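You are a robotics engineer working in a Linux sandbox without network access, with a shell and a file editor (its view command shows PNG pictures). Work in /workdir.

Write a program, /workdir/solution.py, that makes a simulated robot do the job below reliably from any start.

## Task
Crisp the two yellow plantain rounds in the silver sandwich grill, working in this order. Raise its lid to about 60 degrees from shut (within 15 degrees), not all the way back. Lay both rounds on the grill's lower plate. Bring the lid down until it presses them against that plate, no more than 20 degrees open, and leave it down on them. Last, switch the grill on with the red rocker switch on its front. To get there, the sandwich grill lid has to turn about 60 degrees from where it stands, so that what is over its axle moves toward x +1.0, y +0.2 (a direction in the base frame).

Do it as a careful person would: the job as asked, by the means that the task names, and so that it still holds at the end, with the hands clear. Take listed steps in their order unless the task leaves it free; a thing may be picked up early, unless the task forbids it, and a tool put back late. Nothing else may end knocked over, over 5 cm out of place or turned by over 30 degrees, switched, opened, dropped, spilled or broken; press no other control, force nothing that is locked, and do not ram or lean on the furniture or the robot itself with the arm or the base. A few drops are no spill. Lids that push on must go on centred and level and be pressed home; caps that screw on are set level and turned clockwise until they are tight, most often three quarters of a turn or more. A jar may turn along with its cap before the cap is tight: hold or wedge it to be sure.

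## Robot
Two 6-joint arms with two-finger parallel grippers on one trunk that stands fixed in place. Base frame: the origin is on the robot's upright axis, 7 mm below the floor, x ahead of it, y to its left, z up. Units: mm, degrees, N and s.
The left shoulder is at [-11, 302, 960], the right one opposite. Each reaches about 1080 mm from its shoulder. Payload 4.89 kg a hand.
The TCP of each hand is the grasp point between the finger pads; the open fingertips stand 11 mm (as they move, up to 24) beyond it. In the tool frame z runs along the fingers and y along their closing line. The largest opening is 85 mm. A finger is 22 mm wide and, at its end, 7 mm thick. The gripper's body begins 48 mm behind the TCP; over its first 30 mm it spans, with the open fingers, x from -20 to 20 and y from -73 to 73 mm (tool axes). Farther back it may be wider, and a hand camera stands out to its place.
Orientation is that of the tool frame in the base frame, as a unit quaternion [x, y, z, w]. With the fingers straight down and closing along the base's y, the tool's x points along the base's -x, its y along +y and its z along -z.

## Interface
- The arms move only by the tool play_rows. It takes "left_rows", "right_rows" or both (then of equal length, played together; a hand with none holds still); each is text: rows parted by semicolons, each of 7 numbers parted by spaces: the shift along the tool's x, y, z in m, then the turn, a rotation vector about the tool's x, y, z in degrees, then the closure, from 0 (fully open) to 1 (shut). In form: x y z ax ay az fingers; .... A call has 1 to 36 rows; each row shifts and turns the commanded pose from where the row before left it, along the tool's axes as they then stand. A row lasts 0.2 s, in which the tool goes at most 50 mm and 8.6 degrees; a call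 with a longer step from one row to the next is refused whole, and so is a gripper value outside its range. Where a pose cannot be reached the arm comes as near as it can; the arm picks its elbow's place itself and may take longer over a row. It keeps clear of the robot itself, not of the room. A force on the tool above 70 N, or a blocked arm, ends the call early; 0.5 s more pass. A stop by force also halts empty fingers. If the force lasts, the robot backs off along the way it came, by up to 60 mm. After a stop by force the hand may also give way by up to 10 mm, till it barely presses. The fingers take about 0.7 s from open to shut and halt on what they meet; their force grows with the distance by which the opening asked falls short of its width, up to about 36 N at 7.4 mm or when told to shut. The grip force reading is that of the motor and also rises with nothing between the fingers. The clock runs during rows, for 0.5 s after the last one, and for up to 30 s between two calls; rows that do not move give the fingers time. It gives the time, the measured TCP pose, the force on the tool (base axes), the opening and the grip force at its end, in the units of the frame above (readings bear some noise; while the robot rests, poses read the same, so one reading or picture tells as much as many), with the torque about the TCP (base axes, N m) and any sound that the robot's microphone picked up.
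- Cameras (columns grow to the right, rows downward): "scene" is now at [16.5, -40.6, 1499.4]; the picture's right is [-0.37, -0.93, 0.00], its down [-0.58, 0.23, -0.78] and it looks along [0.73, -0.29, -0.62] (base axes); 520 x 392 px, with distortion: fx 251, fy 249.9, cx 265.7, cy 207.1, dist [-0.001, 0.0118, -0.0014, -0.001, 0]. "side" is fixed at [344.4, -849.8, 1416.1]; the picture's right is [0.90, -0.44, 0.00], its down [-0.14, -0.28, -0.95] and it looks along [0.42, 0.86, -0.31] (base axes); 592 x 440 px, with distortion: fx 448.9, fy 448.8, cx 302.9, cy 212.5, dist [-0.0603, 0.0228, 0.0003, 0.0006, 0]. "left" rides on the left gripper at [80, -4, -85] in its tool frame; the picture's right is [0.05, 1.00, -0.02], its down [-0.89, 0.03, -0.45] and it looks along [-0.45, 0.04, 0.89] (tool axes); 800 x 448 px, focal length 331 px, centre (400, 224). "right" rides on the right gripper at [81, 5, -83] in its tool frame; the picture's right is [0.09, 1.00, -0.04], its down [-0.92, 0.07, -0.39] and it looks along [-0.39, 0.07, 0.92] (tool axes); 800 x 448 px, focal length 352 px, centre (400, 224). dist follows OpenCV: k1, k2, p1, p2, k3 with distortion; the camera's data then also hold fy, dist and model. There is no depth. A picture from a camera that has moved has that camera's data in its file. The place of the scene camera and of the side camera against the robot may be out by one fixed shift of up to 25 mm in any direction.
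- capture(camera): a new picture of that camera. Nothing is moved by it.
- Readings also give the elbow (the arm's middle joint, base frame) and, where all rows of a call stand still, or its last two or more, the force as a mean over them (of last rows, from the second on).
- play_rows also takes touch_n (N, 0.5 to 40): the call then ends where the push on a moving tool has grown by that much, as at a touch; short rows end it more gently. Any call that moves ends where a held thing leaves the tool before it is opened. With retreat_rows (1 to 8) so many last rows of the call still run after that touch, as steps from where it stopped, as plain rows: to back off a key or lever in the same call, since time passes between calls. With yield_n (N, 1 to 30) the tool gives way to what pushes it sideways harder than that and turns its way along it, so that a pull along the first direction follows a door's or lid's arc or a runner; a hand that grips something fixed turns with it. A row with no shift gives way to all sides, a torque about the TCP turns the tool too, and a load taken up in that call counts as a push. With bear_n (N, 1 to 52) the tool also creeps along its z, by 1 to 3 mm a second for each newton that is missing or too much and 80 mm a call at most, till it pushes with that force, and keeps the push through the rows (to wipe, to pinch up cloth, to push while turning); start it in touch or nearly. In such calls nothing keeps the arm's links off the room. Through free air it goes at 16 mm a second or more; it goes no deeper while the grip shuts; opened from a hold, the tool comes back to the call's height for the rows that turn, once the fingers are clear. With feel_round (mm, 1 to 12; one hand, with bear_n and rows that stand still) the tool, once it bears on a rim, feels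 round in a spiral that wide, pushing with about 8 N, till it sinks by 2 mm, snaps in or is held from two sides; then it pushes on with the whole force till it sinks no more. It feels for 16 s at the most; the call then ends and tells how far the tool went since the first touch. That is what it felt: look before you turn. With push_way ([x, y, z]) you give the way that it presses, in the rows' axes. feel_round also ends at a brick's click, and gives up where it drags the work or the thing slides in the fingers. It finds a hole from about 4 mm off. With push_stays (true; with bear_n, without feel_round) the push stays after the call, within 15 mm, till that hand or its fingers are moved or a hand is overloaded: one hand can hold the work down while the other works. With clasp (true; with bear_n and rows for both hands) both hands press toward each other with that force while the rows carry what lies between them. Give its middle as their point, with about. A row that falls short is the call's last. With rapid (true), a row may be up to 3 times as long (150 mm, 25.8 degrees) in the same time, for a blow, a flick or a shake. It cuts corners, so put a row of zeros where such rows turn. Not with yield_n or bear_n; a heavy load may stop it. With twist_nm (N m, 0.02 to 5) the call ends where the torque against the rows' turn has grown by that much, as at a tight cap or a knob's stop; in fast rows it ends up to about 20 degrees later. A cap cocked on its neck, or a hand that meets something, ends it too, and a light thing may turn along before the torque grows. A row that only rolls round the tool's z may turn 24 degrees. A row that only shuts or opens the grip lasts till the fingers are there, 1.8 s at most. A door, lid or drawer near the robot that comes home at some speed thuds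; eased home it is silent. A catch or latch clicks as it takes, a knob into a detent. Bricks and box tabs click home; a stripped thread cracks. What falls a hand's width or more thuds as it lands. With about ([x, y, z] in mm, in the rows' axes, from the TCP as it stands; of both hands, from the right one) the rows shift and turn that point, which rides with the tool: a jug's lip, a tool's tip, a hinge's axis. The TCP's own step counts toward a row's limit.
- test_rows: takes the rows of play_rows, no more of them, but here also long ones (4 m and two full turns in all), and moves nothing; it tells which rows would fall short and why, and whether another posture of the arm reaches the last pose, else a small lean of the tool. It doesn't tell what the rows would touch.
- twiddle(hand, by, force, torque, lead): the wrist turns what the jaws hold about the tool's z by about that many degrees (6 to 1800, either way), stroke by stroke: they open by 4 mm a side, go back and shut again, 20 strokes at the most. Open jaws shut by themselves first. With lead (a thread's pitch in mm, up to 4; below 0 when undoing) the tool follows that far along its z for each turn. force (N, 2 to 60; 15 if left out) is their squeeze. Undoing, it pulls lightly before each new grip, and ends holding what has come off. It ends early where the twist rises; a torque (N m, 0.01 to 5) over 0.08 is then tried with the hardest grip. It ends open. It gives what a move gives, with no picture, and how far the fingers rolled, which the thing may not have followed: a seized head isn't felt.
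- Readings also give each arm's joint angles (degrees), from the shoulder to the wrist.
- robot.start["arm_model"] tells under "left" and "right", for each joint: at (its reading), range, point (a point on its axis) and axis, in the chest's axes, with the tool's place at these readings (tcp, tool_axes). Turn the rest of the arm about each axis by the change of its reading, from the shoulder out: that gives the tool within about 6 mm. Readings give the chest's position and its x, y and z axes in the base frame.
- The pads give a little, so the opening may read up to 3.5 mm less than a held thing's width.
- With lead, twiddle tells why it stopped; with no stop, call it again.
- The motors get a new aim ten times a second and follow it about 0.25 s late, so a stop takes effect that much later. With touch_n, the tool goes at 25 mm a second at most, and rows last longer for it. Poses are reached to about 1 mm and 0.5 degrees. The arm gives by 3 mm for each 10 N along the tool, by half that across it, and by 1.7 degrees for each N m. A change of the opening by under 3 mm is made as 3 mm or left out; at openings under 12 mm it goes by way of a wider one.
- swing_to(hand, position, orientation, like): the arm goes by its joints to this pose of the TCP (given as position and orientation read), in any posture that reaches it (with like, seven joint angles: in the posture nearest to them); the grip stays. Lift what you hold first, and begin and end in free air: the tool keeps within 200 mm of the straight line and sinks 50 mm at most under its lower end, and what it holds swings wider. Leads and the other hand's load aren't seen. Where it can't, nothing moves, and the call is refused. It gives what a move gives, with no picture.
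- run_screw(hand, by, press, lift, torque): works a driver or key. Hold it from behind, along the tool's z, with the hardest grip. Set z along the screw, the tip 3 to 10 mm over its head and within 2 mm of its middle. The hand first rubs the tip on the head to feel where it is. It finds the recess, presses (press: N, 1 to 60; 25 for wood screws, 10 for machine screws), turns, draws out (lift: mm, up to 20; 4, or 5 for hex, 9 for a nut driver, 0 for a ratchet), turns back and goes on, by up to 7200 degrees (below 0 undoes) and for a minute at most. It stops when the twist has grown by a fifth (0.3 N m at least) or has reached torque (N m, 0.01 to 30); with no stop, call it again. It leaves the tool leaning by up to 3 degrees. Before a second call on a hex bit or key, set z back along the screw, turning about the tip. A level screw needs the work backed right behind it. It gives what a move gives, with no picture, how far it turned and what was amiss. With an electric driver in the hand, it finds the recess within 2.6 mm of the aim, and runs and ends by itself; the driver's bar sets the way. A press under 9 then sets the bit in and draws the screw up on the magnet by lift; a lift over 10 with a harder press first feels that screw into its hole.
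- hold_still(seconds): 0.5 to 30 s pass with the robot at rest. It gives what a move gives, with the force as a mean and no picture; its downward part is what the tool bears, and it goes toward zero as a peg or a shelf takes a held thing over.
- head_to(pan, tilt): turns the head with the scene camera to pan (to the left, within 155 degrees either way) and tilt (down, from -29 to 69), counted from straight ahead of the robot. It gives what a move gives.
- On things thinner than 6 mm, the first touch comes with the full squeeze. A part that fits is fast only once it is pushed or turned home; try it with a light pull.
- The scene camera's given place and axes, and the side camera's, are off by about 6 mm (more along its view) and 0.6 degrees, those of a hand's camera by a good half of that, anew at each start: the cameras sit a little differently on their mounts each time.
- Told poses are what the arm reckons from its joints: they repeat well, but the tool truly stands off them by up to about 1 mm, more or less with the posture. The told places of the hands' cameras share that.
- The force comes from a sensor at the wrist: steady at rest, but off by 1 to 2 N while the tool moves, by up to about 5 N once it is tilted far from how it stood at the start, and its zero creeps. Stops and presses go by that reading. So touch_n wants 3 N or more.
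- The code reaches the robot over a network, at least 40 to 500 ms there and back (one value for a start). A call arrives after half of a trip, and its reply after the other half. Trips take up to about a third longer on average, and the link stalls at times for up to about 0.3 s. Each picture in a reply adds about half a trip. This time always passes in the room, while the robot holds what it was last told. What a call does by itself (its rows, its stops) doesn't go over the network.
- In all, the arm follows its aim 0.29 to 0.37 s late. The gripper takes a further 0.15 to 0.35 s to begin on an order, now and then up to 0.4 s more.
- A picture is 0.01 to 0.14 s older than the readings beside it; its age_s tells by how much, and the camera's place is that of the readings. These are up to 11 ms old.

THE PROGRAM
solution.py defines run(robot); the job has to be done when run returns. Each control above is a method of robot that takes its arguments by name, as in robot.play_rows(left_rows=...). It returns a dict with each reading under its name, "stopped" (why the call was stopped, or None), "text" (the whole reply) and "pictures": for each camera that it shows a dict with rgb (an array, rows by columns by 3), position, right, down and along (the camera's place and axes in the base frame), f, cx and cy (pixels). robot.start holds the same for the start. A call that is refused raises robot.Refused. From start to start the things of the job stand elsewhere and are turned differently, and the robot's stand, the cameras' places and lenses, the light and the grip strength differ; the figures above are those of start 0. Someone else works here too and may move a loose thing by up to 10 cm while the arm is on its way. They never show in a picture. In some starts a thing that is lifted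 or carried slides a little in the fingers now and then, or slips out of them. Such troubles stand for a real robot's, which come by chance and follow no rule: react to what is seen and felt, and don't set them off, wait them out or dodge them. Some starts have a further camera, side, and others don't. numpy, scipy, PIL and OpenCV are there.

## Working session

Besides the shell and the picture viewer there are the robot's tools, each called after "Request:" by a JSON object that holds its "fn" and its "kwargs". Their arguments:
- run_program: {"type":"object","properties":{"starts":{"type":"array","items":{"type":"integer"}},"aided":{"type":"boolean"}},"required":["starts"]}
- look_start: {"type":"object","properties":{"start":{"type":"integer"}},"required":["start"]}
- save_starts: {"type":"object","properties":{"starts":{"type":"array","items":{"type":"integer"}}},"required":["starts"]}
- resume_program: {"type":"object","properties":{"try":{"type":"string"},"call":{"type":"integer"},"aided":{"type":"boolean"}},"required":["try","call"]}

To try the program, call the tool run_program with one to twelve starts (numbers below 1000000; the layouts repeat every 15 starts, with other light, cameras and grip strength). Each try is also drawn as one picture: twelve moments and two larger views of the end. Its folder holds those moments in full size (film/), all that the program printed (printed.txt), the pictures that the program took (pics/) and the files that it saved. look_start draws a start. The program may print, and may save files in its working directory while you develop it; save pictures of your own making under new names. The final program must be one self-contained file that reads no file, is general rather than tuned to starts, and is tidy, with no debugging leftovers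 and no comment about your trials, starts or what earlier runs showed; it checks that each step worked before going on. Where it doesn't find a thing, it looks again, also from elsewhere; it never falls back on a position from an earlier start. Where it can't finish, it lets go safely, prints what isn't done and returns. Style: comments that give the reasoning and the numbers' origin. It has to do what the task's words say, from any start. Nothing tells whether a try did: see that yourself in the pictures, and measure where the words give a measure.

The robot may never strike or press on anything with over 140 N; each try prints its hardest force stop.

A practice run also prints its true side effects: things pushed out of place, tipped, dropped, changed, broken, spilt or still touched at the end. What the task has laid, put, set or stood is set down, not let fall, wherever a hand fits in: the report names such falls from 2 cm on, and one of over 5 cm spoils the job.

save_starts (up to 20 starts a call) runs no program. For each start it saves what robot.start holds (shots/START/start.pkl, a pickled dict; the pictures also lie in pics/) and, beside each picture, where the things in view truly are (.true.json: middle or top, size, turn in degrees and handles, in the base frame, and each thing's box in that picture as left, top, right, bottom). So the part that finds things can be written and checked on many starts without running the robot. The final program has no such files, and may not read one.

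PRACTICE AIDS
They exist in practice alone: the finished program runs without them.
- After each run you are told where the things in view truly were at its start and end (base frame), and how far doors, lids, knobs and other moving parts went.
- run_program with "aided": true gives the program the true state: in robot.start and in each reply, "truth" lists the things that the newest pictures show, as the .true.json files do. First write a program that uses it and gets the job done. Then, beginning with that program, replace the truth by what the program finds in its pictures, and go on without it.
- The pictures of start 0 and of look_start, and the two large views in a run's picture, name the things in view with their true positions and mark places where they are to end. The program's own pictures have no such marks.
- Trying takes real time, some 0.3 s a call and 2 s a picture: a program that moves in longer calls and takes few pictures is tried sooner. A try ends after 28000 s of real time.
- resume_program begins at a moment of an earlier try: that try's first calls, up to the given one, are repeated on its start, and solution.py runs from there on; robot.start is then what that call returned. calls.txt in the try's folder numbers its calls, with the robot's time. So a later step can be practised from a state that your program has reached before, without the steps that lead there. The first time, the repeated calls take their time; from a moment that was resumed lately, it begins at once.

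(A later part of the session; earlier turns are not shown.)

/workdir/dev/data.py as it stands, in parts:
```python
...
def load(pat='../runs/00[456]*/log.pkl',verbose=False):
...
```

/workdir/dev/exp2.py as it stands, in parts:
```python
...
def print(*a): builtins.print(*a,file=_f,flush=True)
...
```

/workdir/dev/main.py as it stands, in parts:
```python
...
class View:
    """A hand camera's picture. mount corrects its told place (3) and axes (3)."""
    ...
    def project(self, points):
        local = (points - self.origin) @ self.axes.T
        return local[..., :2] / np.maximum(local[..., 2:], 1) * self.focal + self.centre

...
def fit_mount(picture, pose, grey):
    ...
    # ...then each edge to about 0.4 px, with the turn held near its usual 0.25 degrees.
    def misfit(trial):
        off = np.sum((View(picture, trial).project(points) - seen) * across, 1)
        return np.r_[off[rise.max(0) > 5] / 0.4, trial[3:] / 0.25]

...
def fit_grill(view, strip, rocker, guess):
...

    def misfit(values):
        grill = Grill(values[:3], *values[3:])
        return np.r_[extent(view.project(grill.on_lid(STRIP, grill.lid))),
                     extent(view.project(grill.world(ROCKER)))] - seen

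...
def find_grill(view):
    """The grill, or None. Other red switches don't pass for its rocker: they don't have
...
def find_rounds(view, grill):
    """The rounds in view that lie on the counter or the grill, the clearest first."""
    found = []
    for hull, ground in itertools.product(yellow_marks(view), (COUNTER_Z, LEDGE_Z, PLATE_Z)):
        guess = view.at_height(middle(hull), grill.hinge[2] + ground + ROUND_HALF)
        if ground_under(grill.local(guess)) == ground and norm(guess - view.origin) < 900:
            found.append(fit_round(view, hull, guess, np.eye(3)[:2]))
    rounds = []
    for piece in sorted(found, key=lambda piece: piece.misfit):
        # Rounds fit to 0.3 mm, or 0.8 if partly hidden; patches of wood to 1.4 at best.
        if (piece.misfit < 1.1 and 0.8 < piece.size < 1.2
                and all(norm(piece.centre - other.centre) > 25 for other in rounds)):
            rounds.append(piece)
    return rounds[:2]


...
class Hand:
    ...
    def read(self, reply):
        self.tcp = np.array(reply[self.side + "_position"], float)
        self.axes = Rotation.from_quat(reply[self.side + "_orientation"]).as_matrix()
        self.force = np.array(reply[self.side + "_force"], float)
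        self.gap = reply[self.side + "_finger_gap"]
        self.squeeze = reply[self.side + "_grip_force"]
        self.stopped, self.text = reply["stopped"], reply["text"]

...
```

Request:
{"fn": "run_program", "kwargs": {"starts": [7500,7501,7502,7503,7504,7505,7506,7507,7508,7509,7510,7511]}}

```text
start 7500: the program ran to its end; ended at 191 s after 114 calls; force stops 0; side effects: none; picture: runs/023_start7500/film.png
truly, at the start (base frame, mm): sandwich grill lid middle [853.0, -76.0, 1009.0], turned to -0.0 degrees (shut 0.0, open 100.0); fried plantain round middle [703.0, -337.0, 930.0], turned -4.0 degrees; fried plantain round middle [648.0, 21.0, 930.0], turned -90.0 degrees; sandwich grill switch middle [771.0, -177.0, 948.0], turned to -7.0 degrees (shut -7.0, open 7.0); front right burner grate middle [511.0, 275.0, 931.0], turned -86.0 degrees; front right burner cap middle [511.0, 274.0, 929.0], turned -86.0 degrees; hood light switch middle [683.0, 199.0, 1625.0], turned to -7.0 degrees (shut -7.0, open 7.0)
truly, at the end (base frame, mm): sandwich grill lid middle [855.0, -76.0, 1020.0], turned to 5.6 degrees (shut 0.0, open 100.0); fried plantain round middle [849.0, -112.0, 990.0], turned 34.0 degrees; sandwich grill plate top [860.0, -75.0, 977.0], turned -80.0 degrees; fried plantain round middle [838.0, -50.0, 990.0], turned -82.0 degrees; sandwich grill switch middle [771.0, -177.0, 947.0], turned to 7.0 degrees (shut -7.0, open 7.0); front right burner grate middle [511.0, 275.0, 931.0], turned -86.0 degrees; front right burner cap middle [511.0, 274.0, 929.0], turned -86.0 degrees; front right burner knob middle [356.0, 213.0, 843.0], turned to 0.0 degrees (shut 0.0, open 190.0); back right burner knob middle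 [347.0, 300.0, 843.0], turned to 0.0 degrees (shut 0.0, open 190.0)
truly, parts that move: sandwich grill lid turns from 0 (shut) to 100 (open) degrees: -0 at the start, -0 to 60 on the way, 5.6 at the end; sandwich grill switch turns from -7 (shut) to 7 (open) degrees: -7 at the start, -7 to 7 on the way, 7 at the end; hood light switch turns from -7 (shut) to 7 (open) degrees: -7 at the start, -7 to -7 on the way, -7 at the end; front right burner knob turns from 0 (shut) to 190 (open) degrees: 0 at the start, 0 to 0 on the way, 0 at the end; back right burner knob turns from 0 (shut) to 190 (open) degrees: 0 at the start, 0 to 0 on the way, 0 at the end; coffee maker switch turns from -7 (shut) to 7 (open) degrees: -7 at the start, -7 to -7 on the way, -7 at the end; coffee maker lid turns from 0 (shut) to 100 (open) degrees: -0 at the start, -0 to -0 on the way, -0 at the end; microwave door turns from 0 (shut) to 100 (open) degrees: 0 at the start, 0 to 0 on the way, 0 at the end
Done: the lid lies on both rounds at 5 degrees, the lamp is lit.

start 7501: the program ran to its end; ended at 176 s after 100 calls; force stops 0; side effects: none; picture: runs/023_start7501/film.png
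truly, at the start (base frame, mm): sandwich grill lid middle [873.0, -200.0, 995.0], turned to -0.0 degrees (shut 0.0, open 100.0); fried plantain round middle [524.0, -381.0, 916.0], turned -39.0 degrees; fried plantain round middle [637.0, -306.0, 916.0], turned 127.0 degrees; sandwich grill switch middle [782.0, -293.0, 933.0], turned to -7.0 degrees (shut -7.0, open 7.0); front right burner grate middle [552.0, 181.0, 917.0], turned -90.0 degrees; front right burner cap middle [552.0, 181.0, 915.0], turned -90.0 degrees
truly, at the end (base frame, mm): sandwich grill lid middle [875.0, -200.0, 1006.0], turned to 5.7 degrees (shut 0.0, open 100.0); fried plantain round middle [859.0, -172.0, 976.0], turned -4.0 degrees; sandwich grill plate top [880.0, -199.0, 963.0], turned -85.0 degrees; fried plantain round middle [865.0, -235.0, 976.0], turned 157.0 degrees; sandwich grill switch middle [782.0, -293.0, 933.0], turned to 7.0 degrees (shut -7.0, open 7.0); front right burner grate middle [552.0, 181.0, 917.0], turned -90.0 degrees; front right burner cap middle [552.0, 181.0, 915.0], turned -90.0 degrees; back right burner knob middle [401.0, 218.0, 829.0], turned to 0.0 degrees (shut 0.0, open 190.0); front right burner knob middle [402.0, 131.0, 829.0], turned to 0.0 degrees (shut 0.0, open 190.0)
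truly, parts that move: sandwich grill lid turns from 0 (shut) to 100 (open) degrees: -0 at the start, -0 to 59.9 on the way, 5.7 at the end; sandwich grill switch turns from -7 (shut) to 7 (open) degrees: -7 at the start, -7 to 7 on the way, 7 at the end; back right burner knob turns from 0 (shut) to 190 (open) degrees: 0 at the start, 0 to 0 on the way, 0 at the end; front right burner knob turns from 0 (shut) to 190 (open) degrees: 0 at the start, 0 to 0 on the way, 0 at the end; coffee maker switch turns from -7 (shut) to 7 (open) degrees: -7 at the start, -7 to -7 on the way, -7 at the end; coffee maker lid turns from 0 (shut) to 100 (open) degrees: -0 at the start, -0 to -0 on the way, -0 at the end
Done: the lid lies on both rounds at 6 degrees, the lamp is lit.

start 7502: the program ran to its end; ended at 191 s after 90 calls; force stops 0; side effects: none; picture: runs/023_start7502/film.png
truly, at the start (base frame, mm): sandwich grill lid middle [832.0, -137.0, 1002.0], turned to -0.0 degrees (shut 0.0, open 100.0); fried plantain round middle [473.0, -222.0, 923.0], turned 31.0 degrees; fried plantain round middle [494.0, -381.0, 923.0], turned 156.0 degrees; sandwich grill switch middle [743.0, -232.0, 940.0], turned to -7.0 degrees (shut -7.0, open 7.0)
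truly, at the end (base frame, mm): sandwich grill lid middle [834.0, -137.0, 1013.0], turned to 5.5 degrees (shut 0.0, open 100.0); fried plantain round middle [817.0, -109.0, 983.0], turned 48.0 degrees; sandwich grill plate top [839.0, -136.0, 970.0], turned -84.0 degrees; fried plantain round middle [825.0, -171.0, 983.0], turned -167.0 degrees; sandwich grill switch middle [743.0, -232.0, 940.0], turned to 7.0 degrees (shut -7.0, open 7.0); front right burner grate middle [503.0, 226.0, 924.0], turned -89.0 degrees; front right burner cap middle [503.0, 226.0, 922.0], turned -89.0 degrees; front right burner knob middle [354.0, 184.0, 836.0], turned to 0.0 degrees (shut 0.0, open 190.0); back right burner knob middle [351.0, 271.0, 836.0], turned to 0.0 degrees (shut 0.0, open 190.0)
truly, parts that move: sandwich grill lid turns from 0 (shut) to 100 (open) degrees: -0 at the start, -0 to 60.2 on the way, 5.5 at the end; sandwich grill switch turns from -7 (shut) to 7 (open) degrees: -7 at the start, -7 to 7 on the way, 7 at the end; front right burner knob turns from 0 (shut) to 190 (open) degrees: 0 at the start, 0 to 0 on the way, 0 at the end; back right burner knob turns from 0 (shut) to 190 (open) degrees: 0 at the start, 0 to 0 on the way, 0 at the end; coffee maker switch turns from -7 (shut) to 7 (open) degrees: -7 at the start, -7 to -7 on the way, -7 at the end; coffee maker lid turns from 0 (shut) to 100 (open) degrees: -0 at the start, -0 to -0 on the way, -0 at the end
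Done: the lid lies on both rounds at 5 degrees, the lamp is lit.

start 7503: the program ran to its end; ended at 167 s after 101 calls; force stops 0; side effects: none; picture: runs/023_start7503/film.png
truly, at the start (base frame, mm): sandwich grill lid middle [830.0, -136.0, 1011.0], turned to -0.0 degrees (shut 0.0, open 100.0); fried plantain round middle [597.0, -528.0, 933.0], turned 54.0 degrees; fried plantain round middle [611.0, -155.0, 933.0], turned 99.0 degrees; sandwich grill switch middle [744.0, -234.0, 950.0], turned to -7.0 degrees (shut -7.0, open 7.0); front right burner grate middle [490.0, 216.0, 933.0], turned -83.0 degrees; front right burner cap middle [490.0, 216.0, 932.0], turned -83.0 degrees
truly, at the end (base frame, mm): sandwich grill lid middle [832.0, -135.0, 1022.0], turned to 5.6 degrees (shut 0.0, open 100.0); fried plantain round middle [813.0, -107.0, 993.0], turned 108.0 degrees; fried plantain round middle [824.0, -171.0, 993.0], turned 117.0 degrees; sandwich grill switch middle [744.0, -234.0, 950.0], turned to 7.0 degrees (shut -7.0, open 7.0); front right burner grate middle [490.0, 216.0, 933.0], turned -83.0 degrees; front right burner cap middle [490.0, 216.0, 932.0], turned -83.0 degrees; front right burner knob middle [341.0, 168.0, 846.0], turned to 0.0 degrees (shut 0.0, open 190.0); back right burner knob middle [334.0, 255.0, 846.0], turned to 0.0 degrees (shut 0.0, open 190.0)
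truly, parts that move: sandwich grill lid turns from 0 (shut) to 100 (open) degrees: -0 at the start, -0 to 60 on the way, 5.6 at the end; sandwich grill switch turns from -7 (shut) to 7 (open) degrees: -7 at the start, -7 to 7 on the way, 7 at the end; front right burner knob turns from 0 (shut) to 190 (open) degrees: 0 at the start, 0 to 0 on the way, 0 at the end; back right burner knob turns from 0 (shut) to 190 (open) degrees: 0 at the start, 0 to 0 on the way, 0 at the end; coffee maker switch turns from -7 (shut) to 7 (open) degrees: -7 at the start, -7 to -7 on the way, -7 at the end; coffee maker lid turns from 0 (shut) to 100 (open) degrees: -0 at the start, -0 to -0 on the way, -0 at the end; microwave door turns from 0 (shut) to 100 (open) degrees: 0 at the start, 0 to 0 on the way, 0 at the end; left hot plate knob turns from 0 (shut) to 180 (open) degrees: 0 at the start, 0 to 0 on the way, 0 at the end
Done: the lid lies on both rounds at 6 degrees, the lamp is lit.

start 7504: the program ran to its end; ended at 172 s after 90 calls; force stops 0; side effects: none; picture: runs/023_start7504/film.png
truly, at the start (base frame, mm): sandwich grill lid middle [850.0, -135.0, 1003.0], turned to -0.0 degrees (shut 0.0, open 100.0); fried plantain round middle [642.0, -188.0, 925.0], turned 27.0 degrees; fried plantain round middle [506.0, -401.0, 925.0], turned 124.0 degrees; sandwich grill switch middle [763.0, -232.0, 942.0], turned to -7.0 degrees (shut -7.0, open 7.0)
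truly, at the end (base frame, mm): sandwich grill lid middle [852.0, -135.0, 1014.0], turned to 5.6 degrees (shut 0.0, open 100.0); fried plantain round middle [844.0, -171.0, 984.0], turned 48.0 degrees; sandwich grill plate top [857.0, -134.0, 972.0], turned -83.0 degrees; fried plantain round middle [835.0, -106.0, 984.0], turned 163.0 degrees; sandwich grill switch middle [763.0, -232.0, 941.0], turned to 7.0 degrees (shut -7.0, open 7.0); front right burner grate middle [517.0, 229.0, 925.0], turned -82.0 degrees; front right burner cap middle [517.0, 229.0, 924.0], turned -82.0 degrees; front right burner knob middle [366.0, 177.0, 838.0], turned to 0.0 degrees (shut 0.0, open 190.0); back right burner knob middle [361.0, 264.0, 838.0], turned to 0.0 degrees (shut 0.0, open 190.0)
truly, parts that move: sandwich grill lid turns from 0 (shut) to 100 (open) degrees: -0 at the start, -0 to 60 on the way, 5.6 at the end; sandwich grill switch turns from -7 (shut) to 7 (open) degrees: -7 at the start, -7 to 7 on the way, 7 at the end; front right burner knob turns from 0 (shut) to 190 (open) degrees: 0 at the start, 0 to 0 on the way, 0 at the end; back right burner knob turns from 0 (shut) to 190 (open) degrees: 0 at the start, 0 to 0 on the way, 0 at the end; coffee maker switch turns from -7 (shut) to 7 (open) degrees: -7 at the start, -7 to -7 on the way, -7 at the end; coffee maker lid turns from 0 (shut) to 100 (open) degrees: -0 at the start, -0 to -0 on the way, -0 at the end
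Done: the lid lies on both rounds at 6 degrees, the lamp is lit.

start 7505: the program ran to its end; ended at 166 s after 98 calls; force stops 0; side effects: none; picture: runs/023_start7505/film.png
truly, at the start (base frame, mm): sandwich grill lid middle [820.0, -78.0, 1005.0], turned to -0.0 degrees (shut 0.0, open 100.0); fried plantain round middle [677.0, -245.0, 926.0], turned -63.0 degrees; fried plantain round middle [552.0, 24.0, 926.0], turned 24.0 degrees; sandwich grill switch middle [740.0, -181.0, 943.0], turned to -7.0 degrees (shut -7.0, open 7.0)
truly, at the end (base frame, mm): sandwich grill lid middle [822.0, -78.0, 1016.0], turned to 5.6 degrees (shut 0.0, open 100.0); fried plantain round middle [816.0, -113.0, 986.0], turned -33.0 degrees; fried plantain round middle [804.0, -51.0, 986.0], turned 29.0 degrees; sandwich grill switch middle [740.0, -181.0, 943.0], turned to 7.0 degrees (shut -7.0, open 7.0); front right burner grate middle [468.0, 261.0, 927.0], turned -83.0 degrees; front right burner cap middle [468.0, 261.0, 925.0], turned -83.0 degrees; front right burner knob middle [317.0, 201.0, 839.0], turned to 0.0 degrees (shut 0.0, open 190.0); back right burner knob middle [306.0, 287.0, 839.0], turned to 0.0 degrees (shut 0.0, open 190.0); back right burner grate middle [703.0, 280.0, 927.0], turned -82.0 degrees
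truly, parts that move: sandwich grill lid turns from 0 (shut) to 100 (open) degrees: -0 at the start, -0 to 60.2 on the way, 5.6 at the end; sandwich grill switch turns from -7 (shut) to 7 (open) degrees: -7 at the start, -7 to 7 on the way, 7 at the end; front right burner knob turns from 0 (shut) to 190 (open) degrees: 0 at the start, 0 to 0 on the way, 0 at the end; back right burner knob turns from 0 (shut) to 190 (open) degrees: 0 at the start, 0 to 0 on the way, 0 at the end; coffee maker switch turns from -7 (shut) to 7 (open) degrees: -7 at the start, -7 to -7 on the way, -7 at the end; coffee maker lid turns from 0 (shut) to 100 (open) degrees: -0 at the start, -0 to -0 on the way, -0 at the end
Done: the lid lies on both rounds at 5 degrees, the lamp is lit.

start 7506: the program ran to its end; ended at 181 s after 99 calls; force stops 0; side effects: none; picture: runs/023_start7506/film.png
truly, at the start (base frame, mm): sandwich grill lid middle [882.0, -72.0, 1001.0], turned to -0.0 degrees (shut 0.0, open 100.0); fried plantain round middle [618.0, -372.0, 923.0], turned -1.0 degrees; fried plantain round middle [556.0, -230.0, 923.0], turned 93.0 degrees; sandwich grill switch middle [798.0, -171.0, 940.0], turned to -7.0 degrees (shut -7.0, open 7.0)
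truly, at the end (base frame, mm): sandwich grill lid middle [884.0, -71.0, 1013.0], turned to 5.7 degrees (shut 0.0, open 100.0); fried plantain round middle [879.0, -109.0, 983.0], turned 37.0 degrees; sandwich grill plate top [889.0, -71.0, 970.0], turned -81.0 degrees; fried plantain round middle [869.0, -46.0, 983.0], turned 116.0 degrees; sandwich grill switch middle [798.0, -171.0, 940.0], turned to 7.0 degrees (shut -7.0, open 7.0); front right burner grate middle [543.0, 280.0, 923.0], turned -85.0 degrees; front right burner cap middle [543.0, 280.0, 922.0], turned -85.0 degrees; front right burner knob middle [389.0, 226.0, 836.0], turned to 0.0 degrees (shut 0.0, open 190.0); back right burner knob middle [382.0, 312.0, 836.0], turned to 0.0 degrees (shut 0.0, open 190.0)
truly, parts that move: sandwich grill lid turns from 0 (shut) to 100 (open) degrees: -0 at the start, -0 to 60.2 on the way, 5.7 at the end; sandwich grill switch turns from -7 (shut) to 7 (open) degrees: -7 at the start, -7 to 7 on the way, 7 at the end; front right burner knob turns from 0 (shut) to 190 (open) degrees: 0 at the start, 0 to 0 on the way, 0 at the end; back right burner knob turns from 0 (shut) to 190 (open) degrees: 0 at the start, 0 to 0 on the way, 0 at the end; coffee maker switch turns from -7 (shut) to 7 (open) degrees: -7 at the start, -7 to -7 on the way, -7 at the end; coffee maker lid turns from 0 (shut) to 100 (open) degrees: -0 at the start, -0 to -0 on the way, -0 at the end; microwave door turns from 0 (shut) to 100 (open) degrees: 0 at the start, 0 to 0 on the way, 0 at the end
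Done: the lid lies on both rounds at 6 degrees, the lamp is lit.

start 7507: the program ran to its end; ended at 173 s after 99 calls; force stops 0; side effects: none; picture: runs/023_start7507/film.png
truly, at the start (base frame, mm): sandwich grill lid middle [860.0, -157.0, 1006.0], turned to -0.0 degrees (shut 0.0, open 100.0); fried plantain round middle [489.0, -271.0, 928.0], turned 170.0 degrees; fried plantain round middle [595.0, -1.0, 928.0], turned -28.0 degrees; sandwich grill switch middle [766.0, -247.0, 945.0], turned to -7.0 degrees (shut -7.0, open 7.0); front right burner grate middle [559.0, 228.0, 928.0], turned -91.0 degrees
truly, at the end (base frame, mm): sandwich grill lid middle [862.0, -157.0, 1018.0], turned to 5.6 degrees (shut 0.0, open 100.0); fried plantain round middle [848.0, -128.0, 988.0], turned -171.0 degrees; sandwich grill plate top [867.0, -156.0, 975.0], turned -87.0 degrees; fried plantain round middle [853.0, -193.0, 988.0], turned -27.0 degrees; sandwich grill switch middle [766.0, -247.0, 945.0], turned to 7.0 degrees (shut -7.0, open 7.0); front right burner grate middle [559.0, 228.0, 928.0], turned -91.0 degrees; front right burner cap middle [559.0, 228.0, 927.0], turned -91.0 degrees; front right burner knob middle [401.0, 190.0, 841.0], turned to 0.0 degrees (shut 0.0, open 190.0); back right burner knob middle [402.0, 277.0, 841.0], turned to 0.0 degrees (shut 0.0, open 190.0)
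truly, parts that move: sandwich grill lid turns from 0 (shut) to 100 (open) degrees: -0 at the start, -0 to 59.7 on the way, 5.6 at the end; sandwich grill switch turns from -7 (shut) to 7 (open) degrees: -7 at the start, -7 to 7 on the way, 7 at the end; front right burner knob turns from 0 (shut) to 190 (open) degrees: 0 at the start, 0 to 0 on the way, 0 at the end; back right burner knob turns from 0 (shut) to 190 (open) degrees: 0 at the start, 0 to 0 on the way, 0 at the end; coffee maker switch turns from -7 (shut) to 7 (open) degrees: -7 at the start, -7 to -7 on the way, -7 at the end; coffee maker lid turns from 0 (shut) to 100 (open) degrees: -0 at the start, -0 to -0 on the way, -0 at the end
Done: the lid lies on both rounds at 6 degrees, the lamp is lit.

start 7508: the program ran to its end; ended at 162 s after 97 calls; force stops 0; side effects: none; picture: runs/023_start7508/film.png
truly, at the start (base frame, mm): sandwich grill lid middle [851.0, -112.0, 1007.0], turned to -0.0 degrees (shut 0.0, open 100.0); fried plantain round middle [635.0, -559.0, 928.0], turned 13.0 degrees; fried plantain round middle [587.0, -368.0, 928.0], turned 145.0 degrees; sandwich grill switch middle [768.0, -213.0, 945.0], turned to -7.0 degrees (shut -7.0, open 7.0)
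truly, at the end (base frame, mm): sandwich grill lid middle [853.0, -112.0, 1018.0], turned to 5.7 degrees (shut 0.0, open 100.0); fried plantain round middle [845.0, -147.0, 988.0], turned 73.0 degrees; sandwich grill plate top [858.0, -111.0, 975.0], turned -80.0 degrees; fried plantain round middle [835.0, -84.0, 988.0], turned -177.0 degrees; sandwich grill switch middle [768.0, -213.0, 945.0], turned to 7.0 degrees (shut -7.0, open 7.0); front right burner grate middle [505.0, 231.0, 929.0], turned -82.0 degrees; front right burner cap middle [505.0, 231.0, 927.0], turned -82.0 degrees; front right burner knob middle [354.0, 177.0, 841.0], turned to 0.0 degrees (shut 0.0, open 190.0); back right burner knob middle [345.0, 264.0, 841.0], turned to 0.0 degrees (shut 0.0, open 190.0)
truly, parts that move: sandwich grill lid turns from 0 (shut) to 100 (open) degrees: -0 at the start, -0 to 59.8 on the way, 5.7 at the end; sandwich grill switch turns from -7 (shut) to 7 (open) degrees: -7 at the start, -7 to 7 on the way, 7 at the end; front right burner knob turns from 0 (shut) to 190 (open) degrees: 0 at the start, 0 to 0 on the way, 0 at the end; back right burner knob turns from 0 (shut) to 190 (open) degrees: 0 at the start, 0 to 0 on the way, 0 at the end; coffee maker switch turns from -7 (shut) to 7 (open) degrees: -7 at the start, -7 to -7 on the way, -7 at the end; coffee maker lid turns from 0 (shut) to 100 (open) degrees: -0 at the start, -0 to -0 on the way, -0 at the end; microwave door turns from 0 (shut) to 100 (open) degrees: 0 at the start, 0 to 0 on the way, 0 at the end; left hot plate knob turns from 0 (shut) to 180 (open) degrees: 0 at the start, 0 to 0 on the way, 0 at the end
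Done: the lid lies on both rounds at 6 degrees, the lamp is lit.

start 7509: the program ran to its end; ended at 176 s after 106 calls; force stops 0; side effects: none; picture: runs/023_start7509/film.png
truly, at the start (base frame, mm): sandwich grill lid middle [835.0, -139.0, 999.0], turned to -0.0 degrees (shut 0.0, open 100.0); fried plantain round middle [507.0, -275.0, 920.0], turned 115.0 degrees; fried plantain round middle [576.0, -265.0, 920.0], turned -81.0 degrees; sandwich grill switch middle [741.0, -229.0, 938.0], turned to -7.0 degrees (shut -7.0, open 7.0)
truly, at the end (base frame, mm): sandwich grill lid middle [837.0, -139.0, 1010.0], turned to 5.6 degrees (shut 0.0, open 100.0); fried plantain round middle [822.0, -110.0, 980.0], turned 135.0 degrees; sandwich grill plate top [842.0, -139.0, 967.0], turned -87.0 degrees; fried plantain round middle [825.0, -174.0, 980.0], turned -61.0 degrees; sandwich grill switch middle [741.0, -229.0, 937.0], turned to 7.0 degrees (shut -7.0, open 7.0); front right burner grate middle [530.0, 252.0, 921.0], turned -93.0 degrees; front right burner cap middle [530.0, 252.0, 919.0], turned -93.0 degrees; front right burner knob middle [376.0, 208.0, 833.0], turned to 0.0 degrees (shut 0.0, open 190.0); back right burner knob middle [378.0, 295.0, 833.0], turned to 0.0 degrees (shut 0.0, open 190.0)
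truly, parts that move: sandwich grill lid turns from 0 (shut) to 100 (open) degrees: -0 at the start, -0 to 59.8 on the way, 5.6 at the end; sandwich grill switch turns from -7 (shut) to 7 (open) degrees: -7 at the start, -7 to 7 on the way, 7 at the end; front right burner knob turns from 0 (shut) to 190 (open) degrees: 0 at the start, 0 to 0 on the way, 0 at the end; back right burner knob turns from 0 (shut) to 190 (open) degrees: 0 at the start, 0 to 0 on the way, 0 at the end; coffee maker switch turns from -7 (shut) to 7 (open) degrees: -7 at the start, -7 to -7 on the way, -7 at the end; coffee maker lid turns from 0 (shut) to 100 (open) degrees: -0 at the start, -0 to -0 on the way, -0 at the end
Done: the lid lies on both rounds at 5 degrees, the lamp is lit.

start 7510: the program ran to its end; ended at 166 s after 96 calls; force stops 0; side effects: none; picture: runs/023_start7510/film.png
truly, at the start (base frame, mm): sandwich grill lid middle [822.0, -126.0, 1005.0], turned to -0.0 degrees (shut 0.0, open 100.0); fried plantain round middle [448.0, -419.0, 926.0], turned 2.0 degrees; fried plantain round middle [580.0, -245.0, 926.0], turned 138.0 degrees; sandwich grill switch middle [732.0, -220.0, 943.0], turned to -7.0 degrees (shut -7.0, open 7.0); front right burner grate middle [497.0, 253.0, 927.0], turned -87.0 degrees
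truly, at the end (base frame, mm): sandwich grill lid middle [824.0, -126.0, 1016.0], turned to 5.5 degrees (shut 0.0, open 100.0); fried plantain round middle [808.0, -97.0, 986.0], turned 43.0 degrees; sandwich grill plate top [829.0, -125.0, 973.0], turned -85.0 degrees; fried plantain round middle [814.0, -162.0, 986.0], turned 159.0 degrees; sandwich grill switch middle [732.0, -220.0, 943.0], turned to 7.0 degrees (shut -7.0, open 7.0); front right burner grate middle [497.0, 253.0, 927.0], turned -87.0 degrees; front right burner cap middle [497.0, 252.0, 925.0], turned -87.0 degrees; front right burner knob middle [348.0, 201.0, 839.0], turned to 0.0 degrees (shut 0.0, open 190.0); back right burner knob middle [346.0, 288.0, 839.0], turned to 0.0 degrees (shut 0.0, open 190.0)
truly, parts that move: sandwich grill lid turns from 0 (shut) to 100 (open) degrees: -0 at the start, -0 to 59.8 on the way, 5.5 at the end; sandwich grill switch turns from -7 (shut) to 7 (open) degrees: -7 at the start, -7 to 7 on the way, 7 at the end; front right burner knob turns from 0 (shut) to 190 (open) degrees: 0 at the start, 0 to 0 on the way, 0 at the end; back right burner knob turns from 0 (shut) to 190 (open) degrees: 0 at the start, 0 to 0 on the way, 0 at the end; coffee maker switch turns from -7 (shut) to 7 (open) degrees: -7 at the start, -7 to -7 on the way, -7 at the end; coffee maker lid turns from 0 (shut) to 100 (open) degrees: -0 at the start, -0 to -0 on the way, -0 at the end
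Done: the lid lies on both rounds at 5 degrees, the lamp is lit.

start 7511: the program ran to its end; ended at 201 s after 108 calls; force stops 0; side effects: none; picture: runs/023_start7511/film.png
truly, at the start (base frame, mm): sandwich grill lid middle [805.0, -262.0, 998.0], turned to -0.0 degrees (shut 0.0, open 100.0); fried plantain round middle [468.0, -524.0, 919.0], turned 177.0 degrees; fried plantain round middle [592.0, -519.0, 919.0], turned 65.0 degrees; sandwich grill switch middle [702.0, -342.0, 936.0], turned to -7.0 degrees (shut -7.0, open 7.0); front right burner grate middle [541.0, 152.0, 920.0], turned -97.0 degrees
truly, at the end (base frame, mm): sandwich grill lid middle [807.0, -262.0, 1009.0], turned to 5.6 degrees (shut 0.0, open 100.0); fried plantain round middle [793.0, -231.0, 979.0], turned -138.0 degrees; sandwich grill plate top [812.0, -262.0, 966.0], turned -93.0 degrees; fried plantain round middle [792.0, -297.0, 979.0], turned 108.0 degrees; sandwich grill switch middle [703.0, -342.0, 936.0], turned to 7.0 degrees (shut -7.0, open 7.0); front right burner grate middle [541.0, 152.0, 920.0], turned -97.0 degrees; front right burner cap middle [541.0, 152.0, 918.0], turned -97.0 degrees; back right burner knob middle [391.0, 214.0, 832.0], turned to 0.0 degrees (shut 0.0, open 190.0); front right burner knob middle [381.0, 128.0, 832.0], turned to 0.0 degrees (shut 0.0, open 190.0); oven dial middle [407.0, 353.0, 828.0], turned to 0.0 degrees (shut 0.0, open 280.0)
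truly, parts that move: sandwich grill lid turns from 0 (shut) to 100 (open) degrees: -0 at the start, -0 to 59.6 on the way, 5.6 at the end; sandwich grill switch turns from -7 (shut) to 7 (open) degrees: -7 at the start, -7 to 7 on the way, 7 at the end; back right burner knob turns from 0 (shut) to 190 (open) degrees: 0 at the start, 0 to 0 on the way, 0 at the end; front right burner knob turns from 0 (shut) to 190 (open) degrees: 0 at the start, 0 to 0 on the way, 0 at the end; oven dial turns from 0 (shut) to 280 (open) degrees: 0 at the start, 0 to 0 on the way, 0 at the end; coffee maker switch turns from -7 (shut) to 7 (open) degrees: -7 at the start, -7 to -7 on the way, -7 at the end; coffee maker lid turns from 0 (shut) to 100 (open) degrees: -0 at the start, -0 to -0 on the way, -0 at the end; microwave door turns from 0 (shut) to 100 (open) degrees: 0 at the start, 0 to 0 on the way, 0 at the end
Done: the lid lies on both rounds at 5 degrees, the lamp is lit.
```

Request:
{"fn": "run_program", "kwargs": {"starts": [7512,7513,7514]}}

```text
start 7512: the program ran to its end; ended at 162 s after 98 calls; force stops 0; side effects: none; picture: runs/024_start7512/film.png
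truly, at the start (base frame, mm): sandwich grill lid middle [808.0, -213.0, 1004.0], turned to -0.0 degrees (shut 0.0, open 100.0); fried plantain round middle [561.0, -356.0, 926.0], turned -32.0 degrees; fried plantain round middle [583.0, -193.0, 926.0], turned -72.0 degrees; sandwich grill switch middle [710.0, -299.0, 943.0], turned to -7.0 degrees (shut -7.0, open 7.0)
truly, at the end (base frame, mm): sandwich grill lid middle [810.0, -213.0, 1015.0], turned to 5.6 degrees (shut 0.0, open 100.0); fried plantain round middle [797.0, -184.0, 986.0], turned -3.0 degrees; sandwich grill plate top [815.0, -213.0, 973.0], turned -89.0 degrees; fried plantain round middle [799.0, -249.0, 986.0], turned -61.0 degrees; sandwich grill switch middle [710.0, -299.0, 943.0], turned to 7.0 degrees (shut -7.0, open 7.0); front right burner grate middle [524.0, 184.0, 926.0], turned -94.0 degrees; front right burner cap middle [524.0, 184.0, 925.0], turned -94.0 degrees; back right burner knob middle [369.0, 240.0, 839.0], turned to 0.0 degrees (shut 0.0, open 190.0); front right burner knob middle [364.0, 153.0, 839.0], turned to 0.0 degrees (shut 0.0, open 190.0)
truly, parts that move: sandwich grill lid turns from 0 (shut) to 100 (open) degrees: -0 at the start, -0 to 59.8 on the way, 5.6 at the end; sandwich grill switch turns from -7 (shut) to 7 (open) degrees: -7 at the start, -7 to 7 on the way, 7 at the end; back right burner knob turns from 0 (shut) to 190 (open) degrees: 0 at the start, 0 to 0 on the way, 0 at the end; front right burner knob turns from 0 (shut) to 190 (open) degrees: 0 at the start, 0 to 0 on the way, 0 at the end; coffee maker switch turns from -7 (shut) to 7 (open) degrees: -7 at the start, -7 to -7 on the way, -7 at the end; coffee maker lid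 turns from 0 (shut) to 100 (open) degrees: -0 at the start, -0 to -0 on the way, -0 at the end
Done: the lid lies on both rounds at 5 degrees, the lamp is lit.

start 7513: the program ran to its end; ended at 164 s after 99 calls; force stops 0; side effects: none; picture: runs/024_start7513/film.png
truly, at the start (base frame, mm): sandwich grill lid middle [803.0, -148.0, 998.0], turned to -0.0 degrees (shut 0.0, open 100.0); fried plantain round middle [613.0, -312.0, 919.0], turned -92.0 degrees; fried plantain round middle [523.0, -297.0, 919.0], turned 116.0 degrees; sandwich grill switch middle [718.0, -247.0, 936.0], turned to -7.0 degrees (shut -7.0, open 7.0); front right burner grate middle [466.0, 201.0, 920.0], turned -84.0 degrees; front right burner cap middle [466.0, 201.0, 918.0], turned -84.0 degrees
truly, at the end (base frame, mm): sandwich grill lid middle [805.0, -148.0, 1009.0], turned to 5.4 degrees (shut 0.0, open 100.0); fried plantain round middle [798.0, -184.0, 979.0], turned -55.0 degrees; fried plantain round middle [788.0, -119.0, 979.0], turned 144.0 degrees; sandwich grill switch middle [718.0, -247.0, 936.0], turned to 7.0 degrees (shut -7.0, open 7.0); front right burner grate middle [466.0, 201.0, 920.0], turned -84.0 degrees; front right burner cap middle [466.0, 201.0, 918.0], turned -84.0 degrees; front right burner knob middle [313.0, 154.0, 832.0], turned to 0.0 degrees (shut 0.0, open 190.0); back right burner knob middle [307.0, 241.0, 832.0], turned to 0.0 degrees (shut 0.0, open 190.0); back right burner grate middle [701.0, 229.0, 920.0], turned -88.0 degrees; back right burner cap middle [701.0, 228.0, 918.0], turned -88.0 degrees
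truly, parts that move: sandwich grill lid turns from 0 (shut) to 100 (open) degrees: -0 at the start, -0 to 60.1 on the way, 5.4 at the end; sandwich grill switch turns from -7 (shut) to 7 (open) degrees: -7 at the start, -7 to 7 on the way, 7 at the end; front right burner knob turns from 0 (shut) to 190 (open) degrees: 0 at the start, 0 to 0 on the way, 0 at the end; back right burner knob turns from 0 (shut) to 190 (open) degrees: 0 at the start, 0 to 0 on the way, 0 at the end; coffee maker switch turns from -7 (shut) to 7 (open) degrees: -7 at the start, -7 to -7 on the way, -7 at the end; coffee maker lid turns from 0 (shut) to 100 (open) degrees: -0 at the start, -0 to -0 on the way, -0 at the end
Done: the lid lies on both rounds at 5 degrees, the lamp is lit.

start 7514: the program ran to its end; ended at 198 s after 104 calls; force stops 0; side effects: none; picture: runs/024_start7514/film.png
truly, at the start (base frame, mm): sandwich grill lid middle [883.0, -144.0, 994.0], turned to -0.0 degrees (shut 0.0, open 100.0); fried plantain round middle [748.0, -554.0, 916.0], turned 117.0 degrees; fried plantain round middle [718.0, -401.0, 916.0], turned -8.0 degrees; sandwich grill switch middle [799.0, -243.0, 933.0], turned to -7.0 degrees (shut -7.0, open 7.0); front right burner grate middle [532.0, 214.0, 916.0], turned -97.0 degrees
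truly, at the end (base frame, mm): sandwich grill lid middle [885.0, -143.0, 1005.0], turned to 5.7 degrees (shut 0.0, open 100.0); fried plantain round middle [877.0, -180.0, 976.0], turned 164.0 degrees; sandwich grill plate top [890.0, -143.0, 963.0], turned -81.0 degrees; fried plantain round middle [867.0, -116.0, 976.0], turned 35.0 degrees; sandwich grill switch middle [799.0, -243.0, 933.0], turned to 7.0 degrees (shut -7.0, open 7.0); front right burner grate middle [532.0, 214.0, 916.0], turned -97.0 degrees; front right burner cap middle [532.0, 214.0, 915.0], turned -97.0 degrees; back right burner knob middle [382.0, 239.0, 829.0], turned to 0.0 degrees (shut 0.0, open 190.0); front right burner knob middle [389.0, 153.0, 829.0], turned to 0.0 degrees (shut 0.0, open 190.0)
truly, parts that move: sandwich grill lid turns from 0 (shut) to 100 (open) degrees: -0 at the start, -0 to 60 on the way, 5.7 at the end; sandwich grill switch turns from -7 (shut) to 7 (open) degrees: -7 at the start, -7 to 7 on the way, 7 at the end; back right burner knob turns from 0 (shut) to 190 (open) degrees: 0 at the start, 0 to 0 on the way, 0 at the end; front right burner knob turns from 0 (shut) to 190 (open) degrees: 0 at the start, 0 to 0 on the way, 0 at the end; coffee maker switch turns from -7 (shut) to 7 (open) degrees: -7 at the start, -7 to -7 on the way, -7 at the end; coffee maker lid turns from 0 (shut) to 100 (open) degrees: -0 at the start, -0 to -0 on the way, -0 at the end; microwave door turns from 0 (shut) to 100 (open) degrees: 0 at the start, 0 to 0 on the way, 0 at the end; left hot plate knob turns from 0 (shut) to 180 (open) degrees: 0 at the start, 0 to 0 on the way, 0 at the end
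Done: the lid lies on both rounds at 6 degrees, the lamp is lit.
```

```bash
cd /workdir && sed -n '14,24p' runs/023_start7500/calls.txt | cut -c1-160; for r in runs/023_* runs/024_*; do echo -n "${r##*start}:$(grep -c capture $r/calls.txt) "; done; echo; ls runs/023_start7500/pics | grep png | tr '\n' ' '; cmp solution.py dev/main.py && cmp solution.py runs/024_start7514/solution.py && echo same
```

```text
14 28.4 s capture
15 32.0 s play_rows
16 32.1 s capture
17 33.4 s play_rows
18 33.5 s capture
19 35.9 s play_rows
20 37.4 s play_rows
21 37.5 s capture
22 40.6 s play_rows
23 40.7 s capture
24 44.1 s play_rows
7500:26 7501:19 7502:19 7503:19 7504:19 7505:19 7506:19 7507:19 7508:19 7509:19 7510:19 7511:23 7512:19 7513:19 7514:23 
000_left.png 000_right.png 000_scene.png 000_side.png 002_left.png 004_right.png 007_right.png 011_left.png 016_left.png 018_right.png 020_right.png 023_right.png 026_right.png 029_right.png 031_right.png 033_right.png 054_right.png 056_right.png 063_right.png 065_right.png 068_right.png 071_right.png 074_right.png 076_right.png 078_right.png 105_right.png 107_right.png 113_right.png 124_right.png 137_right.png same
```

View /workdir/runs/023_start7500/film.png

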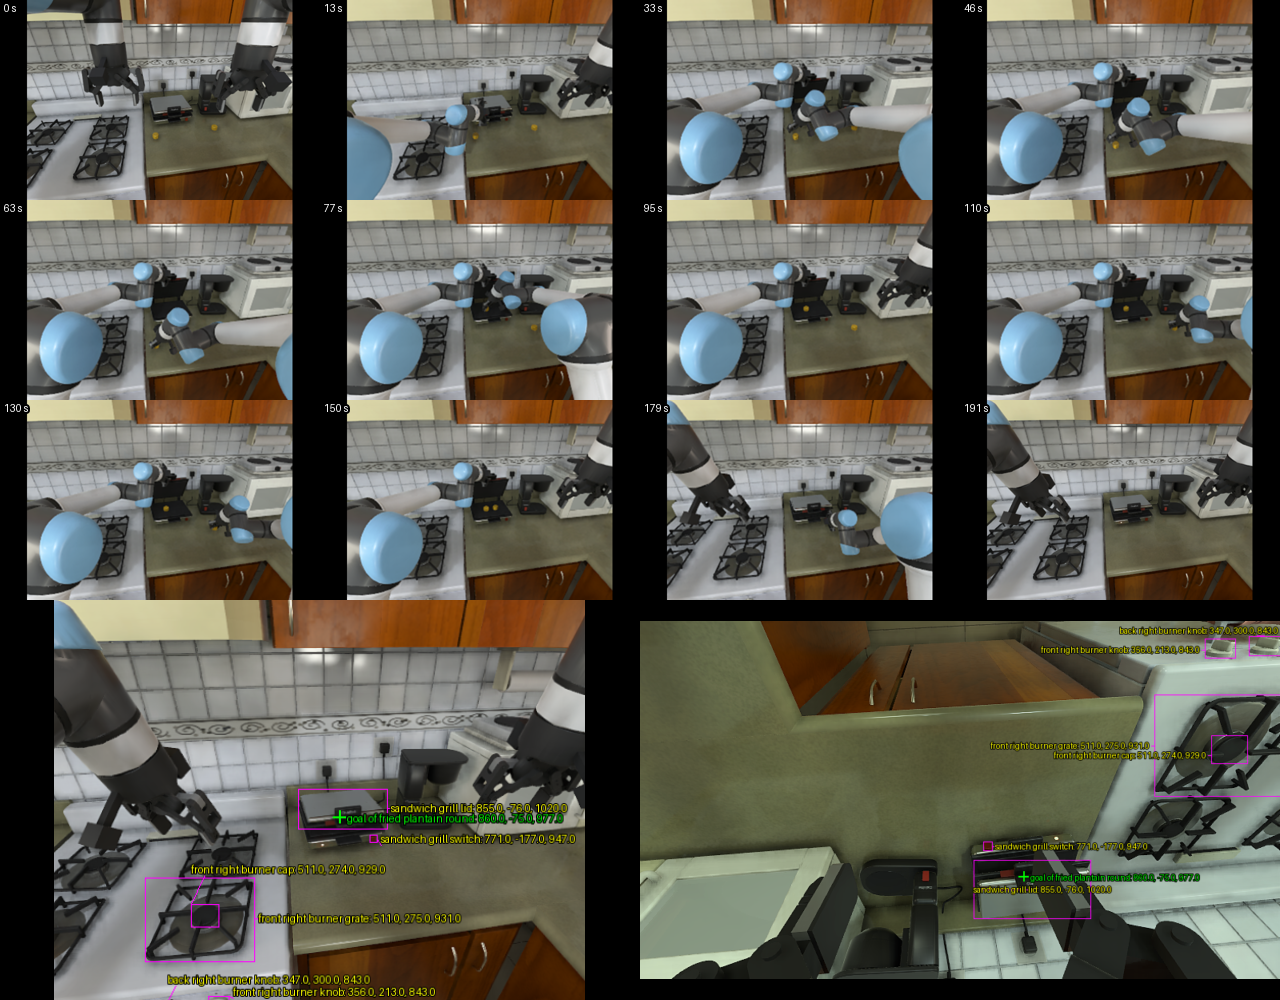

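```bash
cd /workdir/dev && cat > post.py <<'E'
import sys,glob,json,cv2,numpy as np,main as M
for run in sys.argv[1:]:
    g=None;o=[]
    for f in sorted(glob.glob(run+'/pics/*_right.png'))[2:]:
        j=json.load(open(f[:-4]+'.json'))
        if g is None and 'f' not in j: print(j.keys())
        j['rgb']=cv2.imread(f)[:,:,::-1];v=M.View(j,np.zeros(6))
        if g is None: g=M.find_grill(v);continue
        o.append(f[-13:-10]+' z%d '%j['position'][2]+','.join('(%d %d)'%tuple(r.centre[:2]) for r in M.find_rounds(v,g)))
    print(run[-4:],' | '.join(o))
E
python3 post.py ../runs/023_start7500 ../runs/023_start7511 ../runs/024_start7514
```

```text
7500 018 z1341 (706 -337),(650 20) | 020 z1087 (649 22) | 023 z1023 (622 21) | 026 z1110 (582 19) | 029 z1339 (706 -336),(582 19) | 031 z1088 (581 21) | 033 z1022 (580 21) | 054 z1012  | 056 z1054 (863 -23) | 063 z1110 (838 -46) | 065 z1338 (705 -336),(431 -378) | 068 z1089 (707 -336) | 071 z1110 (839 -46) | 074 z1337 (705 -336) | 076 z1086 (705 -336),(839 -48) | 078 z1022 (704 -336),(844 -41) | 105 z1011 (846 -39) | 107 z1054 (837 -48) | 113 z1110 (850 -110),(838 -47) | 124 z1103  | 137 z1105 
7511 018 z1341 (462 -524),(587 -519) | 021 z1075 (462 -519),(586 -514) | 023 z1011 (471 -434),(588 -513) | 027 z1099  | 029 z1339 (587 -519),(471 -432) | 032 z1076 (585 -515),(470 -428) | 034 z1010 (471 -428) | 059 z1001 (584 -516) | 062 z1041  | 068 z1097 (787 -230) | 071 z1340 (787 -229),(587 -519) | 073 z1076 (587 -514),(785 -228) | 076 z1011 (587 -514) | 100 z1000 (775 -235) | 103 z1042 (786 -230),(803 -283) | 109 z1098 (787 -230),(786 -297) | 119 z1092  | 132 z1092 
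7514 018 z1335 (712 -402),(740 -553) | 021 z1067 (748 -553),(719 -401) | 023 z1003 (749 -554),(721 -400) | 046 z993 (749 -553) | 049 z1033 (892 -94) | 055 z1090 (868 -114) | 058 z1333 (740 -553),(858 -120) | 060 z1069 (750 -553) | 063 z1003 (785 -506) | 066 z1088 (867 -114) | 069 z1337 (778 -500),(858 -120) | 072 z1067 (789 -500) | 074 z1002 (790 -500) | 094 z992  | 097 z1034 (867 -113) | 103 z1090 (877 -178),(867 -114) | 113 z1085  | 128 z1085 
```

```bash
cd /workdir/dev && cat > post2.py <<'E'
import json,cv2,numpy as np,main as M
def V(n):
    f='../runs/023_start7500/pics/%03d_right'%n;j=json.load(open(f+'.json'));j['rgb']=cv2.imread(f+'.png')[:,:,::-1];return M.View(j,np.zeros(6))
g=M.find_grill(V(7));v=V(65);im=np.ascontiguousarray(v.rgb[:,:,::-1])
for r in M.find_rounds(v,g):
    print(r);cv2.circle(im,tuple(int(a) for a in v.project(r.centre)),28,(255,0,255),1)
cv2.imwrite('/workdir/pics/m.png',im)
E
python3 post2.py
```

```text
Round(centre=array([ 705.41954211, -336.68907064,  930.31861418]), size=np.float64(1.0099190898451806), misfit=np.float64(0.1872133728833976))
Round(centre=array([ 431.52660165, -378.12934869,  930.31861418]), size=np.float64(0.8863799618225268), misfit=np.float64(1.061780330689963))
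```

View /workdir/pics/m.png

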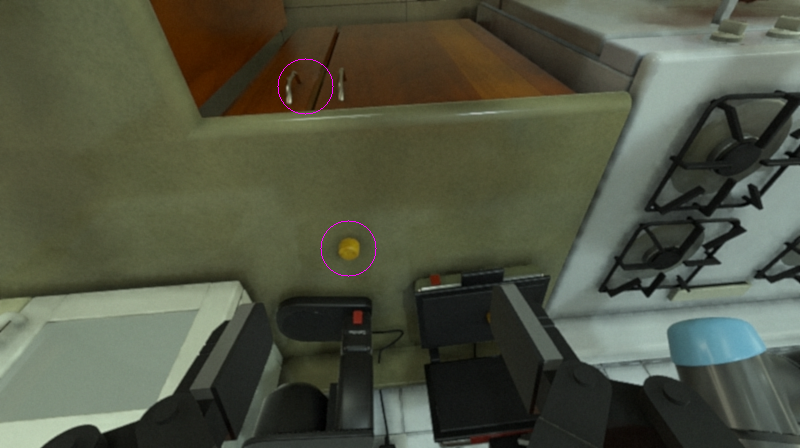

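```bash
cd /workdir/dev && cp main.py main_v5.py && python3 - <<'E'
s=open('main.py').read()
def rep(a,b):
    global s
    assert s.count(a)==1,a
    s=s.replace(a,b)
rep("patches of wood to 1.4 at best.\n        if (piece.misfit < 1.1 and","patches of wood to over 1.\n        if (piece.misfit < 1.0 and")
rep("def misfit(trial):","def misfit(values):")
rep("View(picture, trial)","View(picture, values)")
rep("trial[3:] / 0.25","values[3:] / 0.25")
open('main.py','w').write(s)
E
python3 post2.py && cp main.py ../solution.py
```

```text
Round(centre=array([ 705.41954211, -336.68907064,  930.31861418]), size=np.float64(1.0099190898451806), misfit=np.float64(0.1872133728833976))
```

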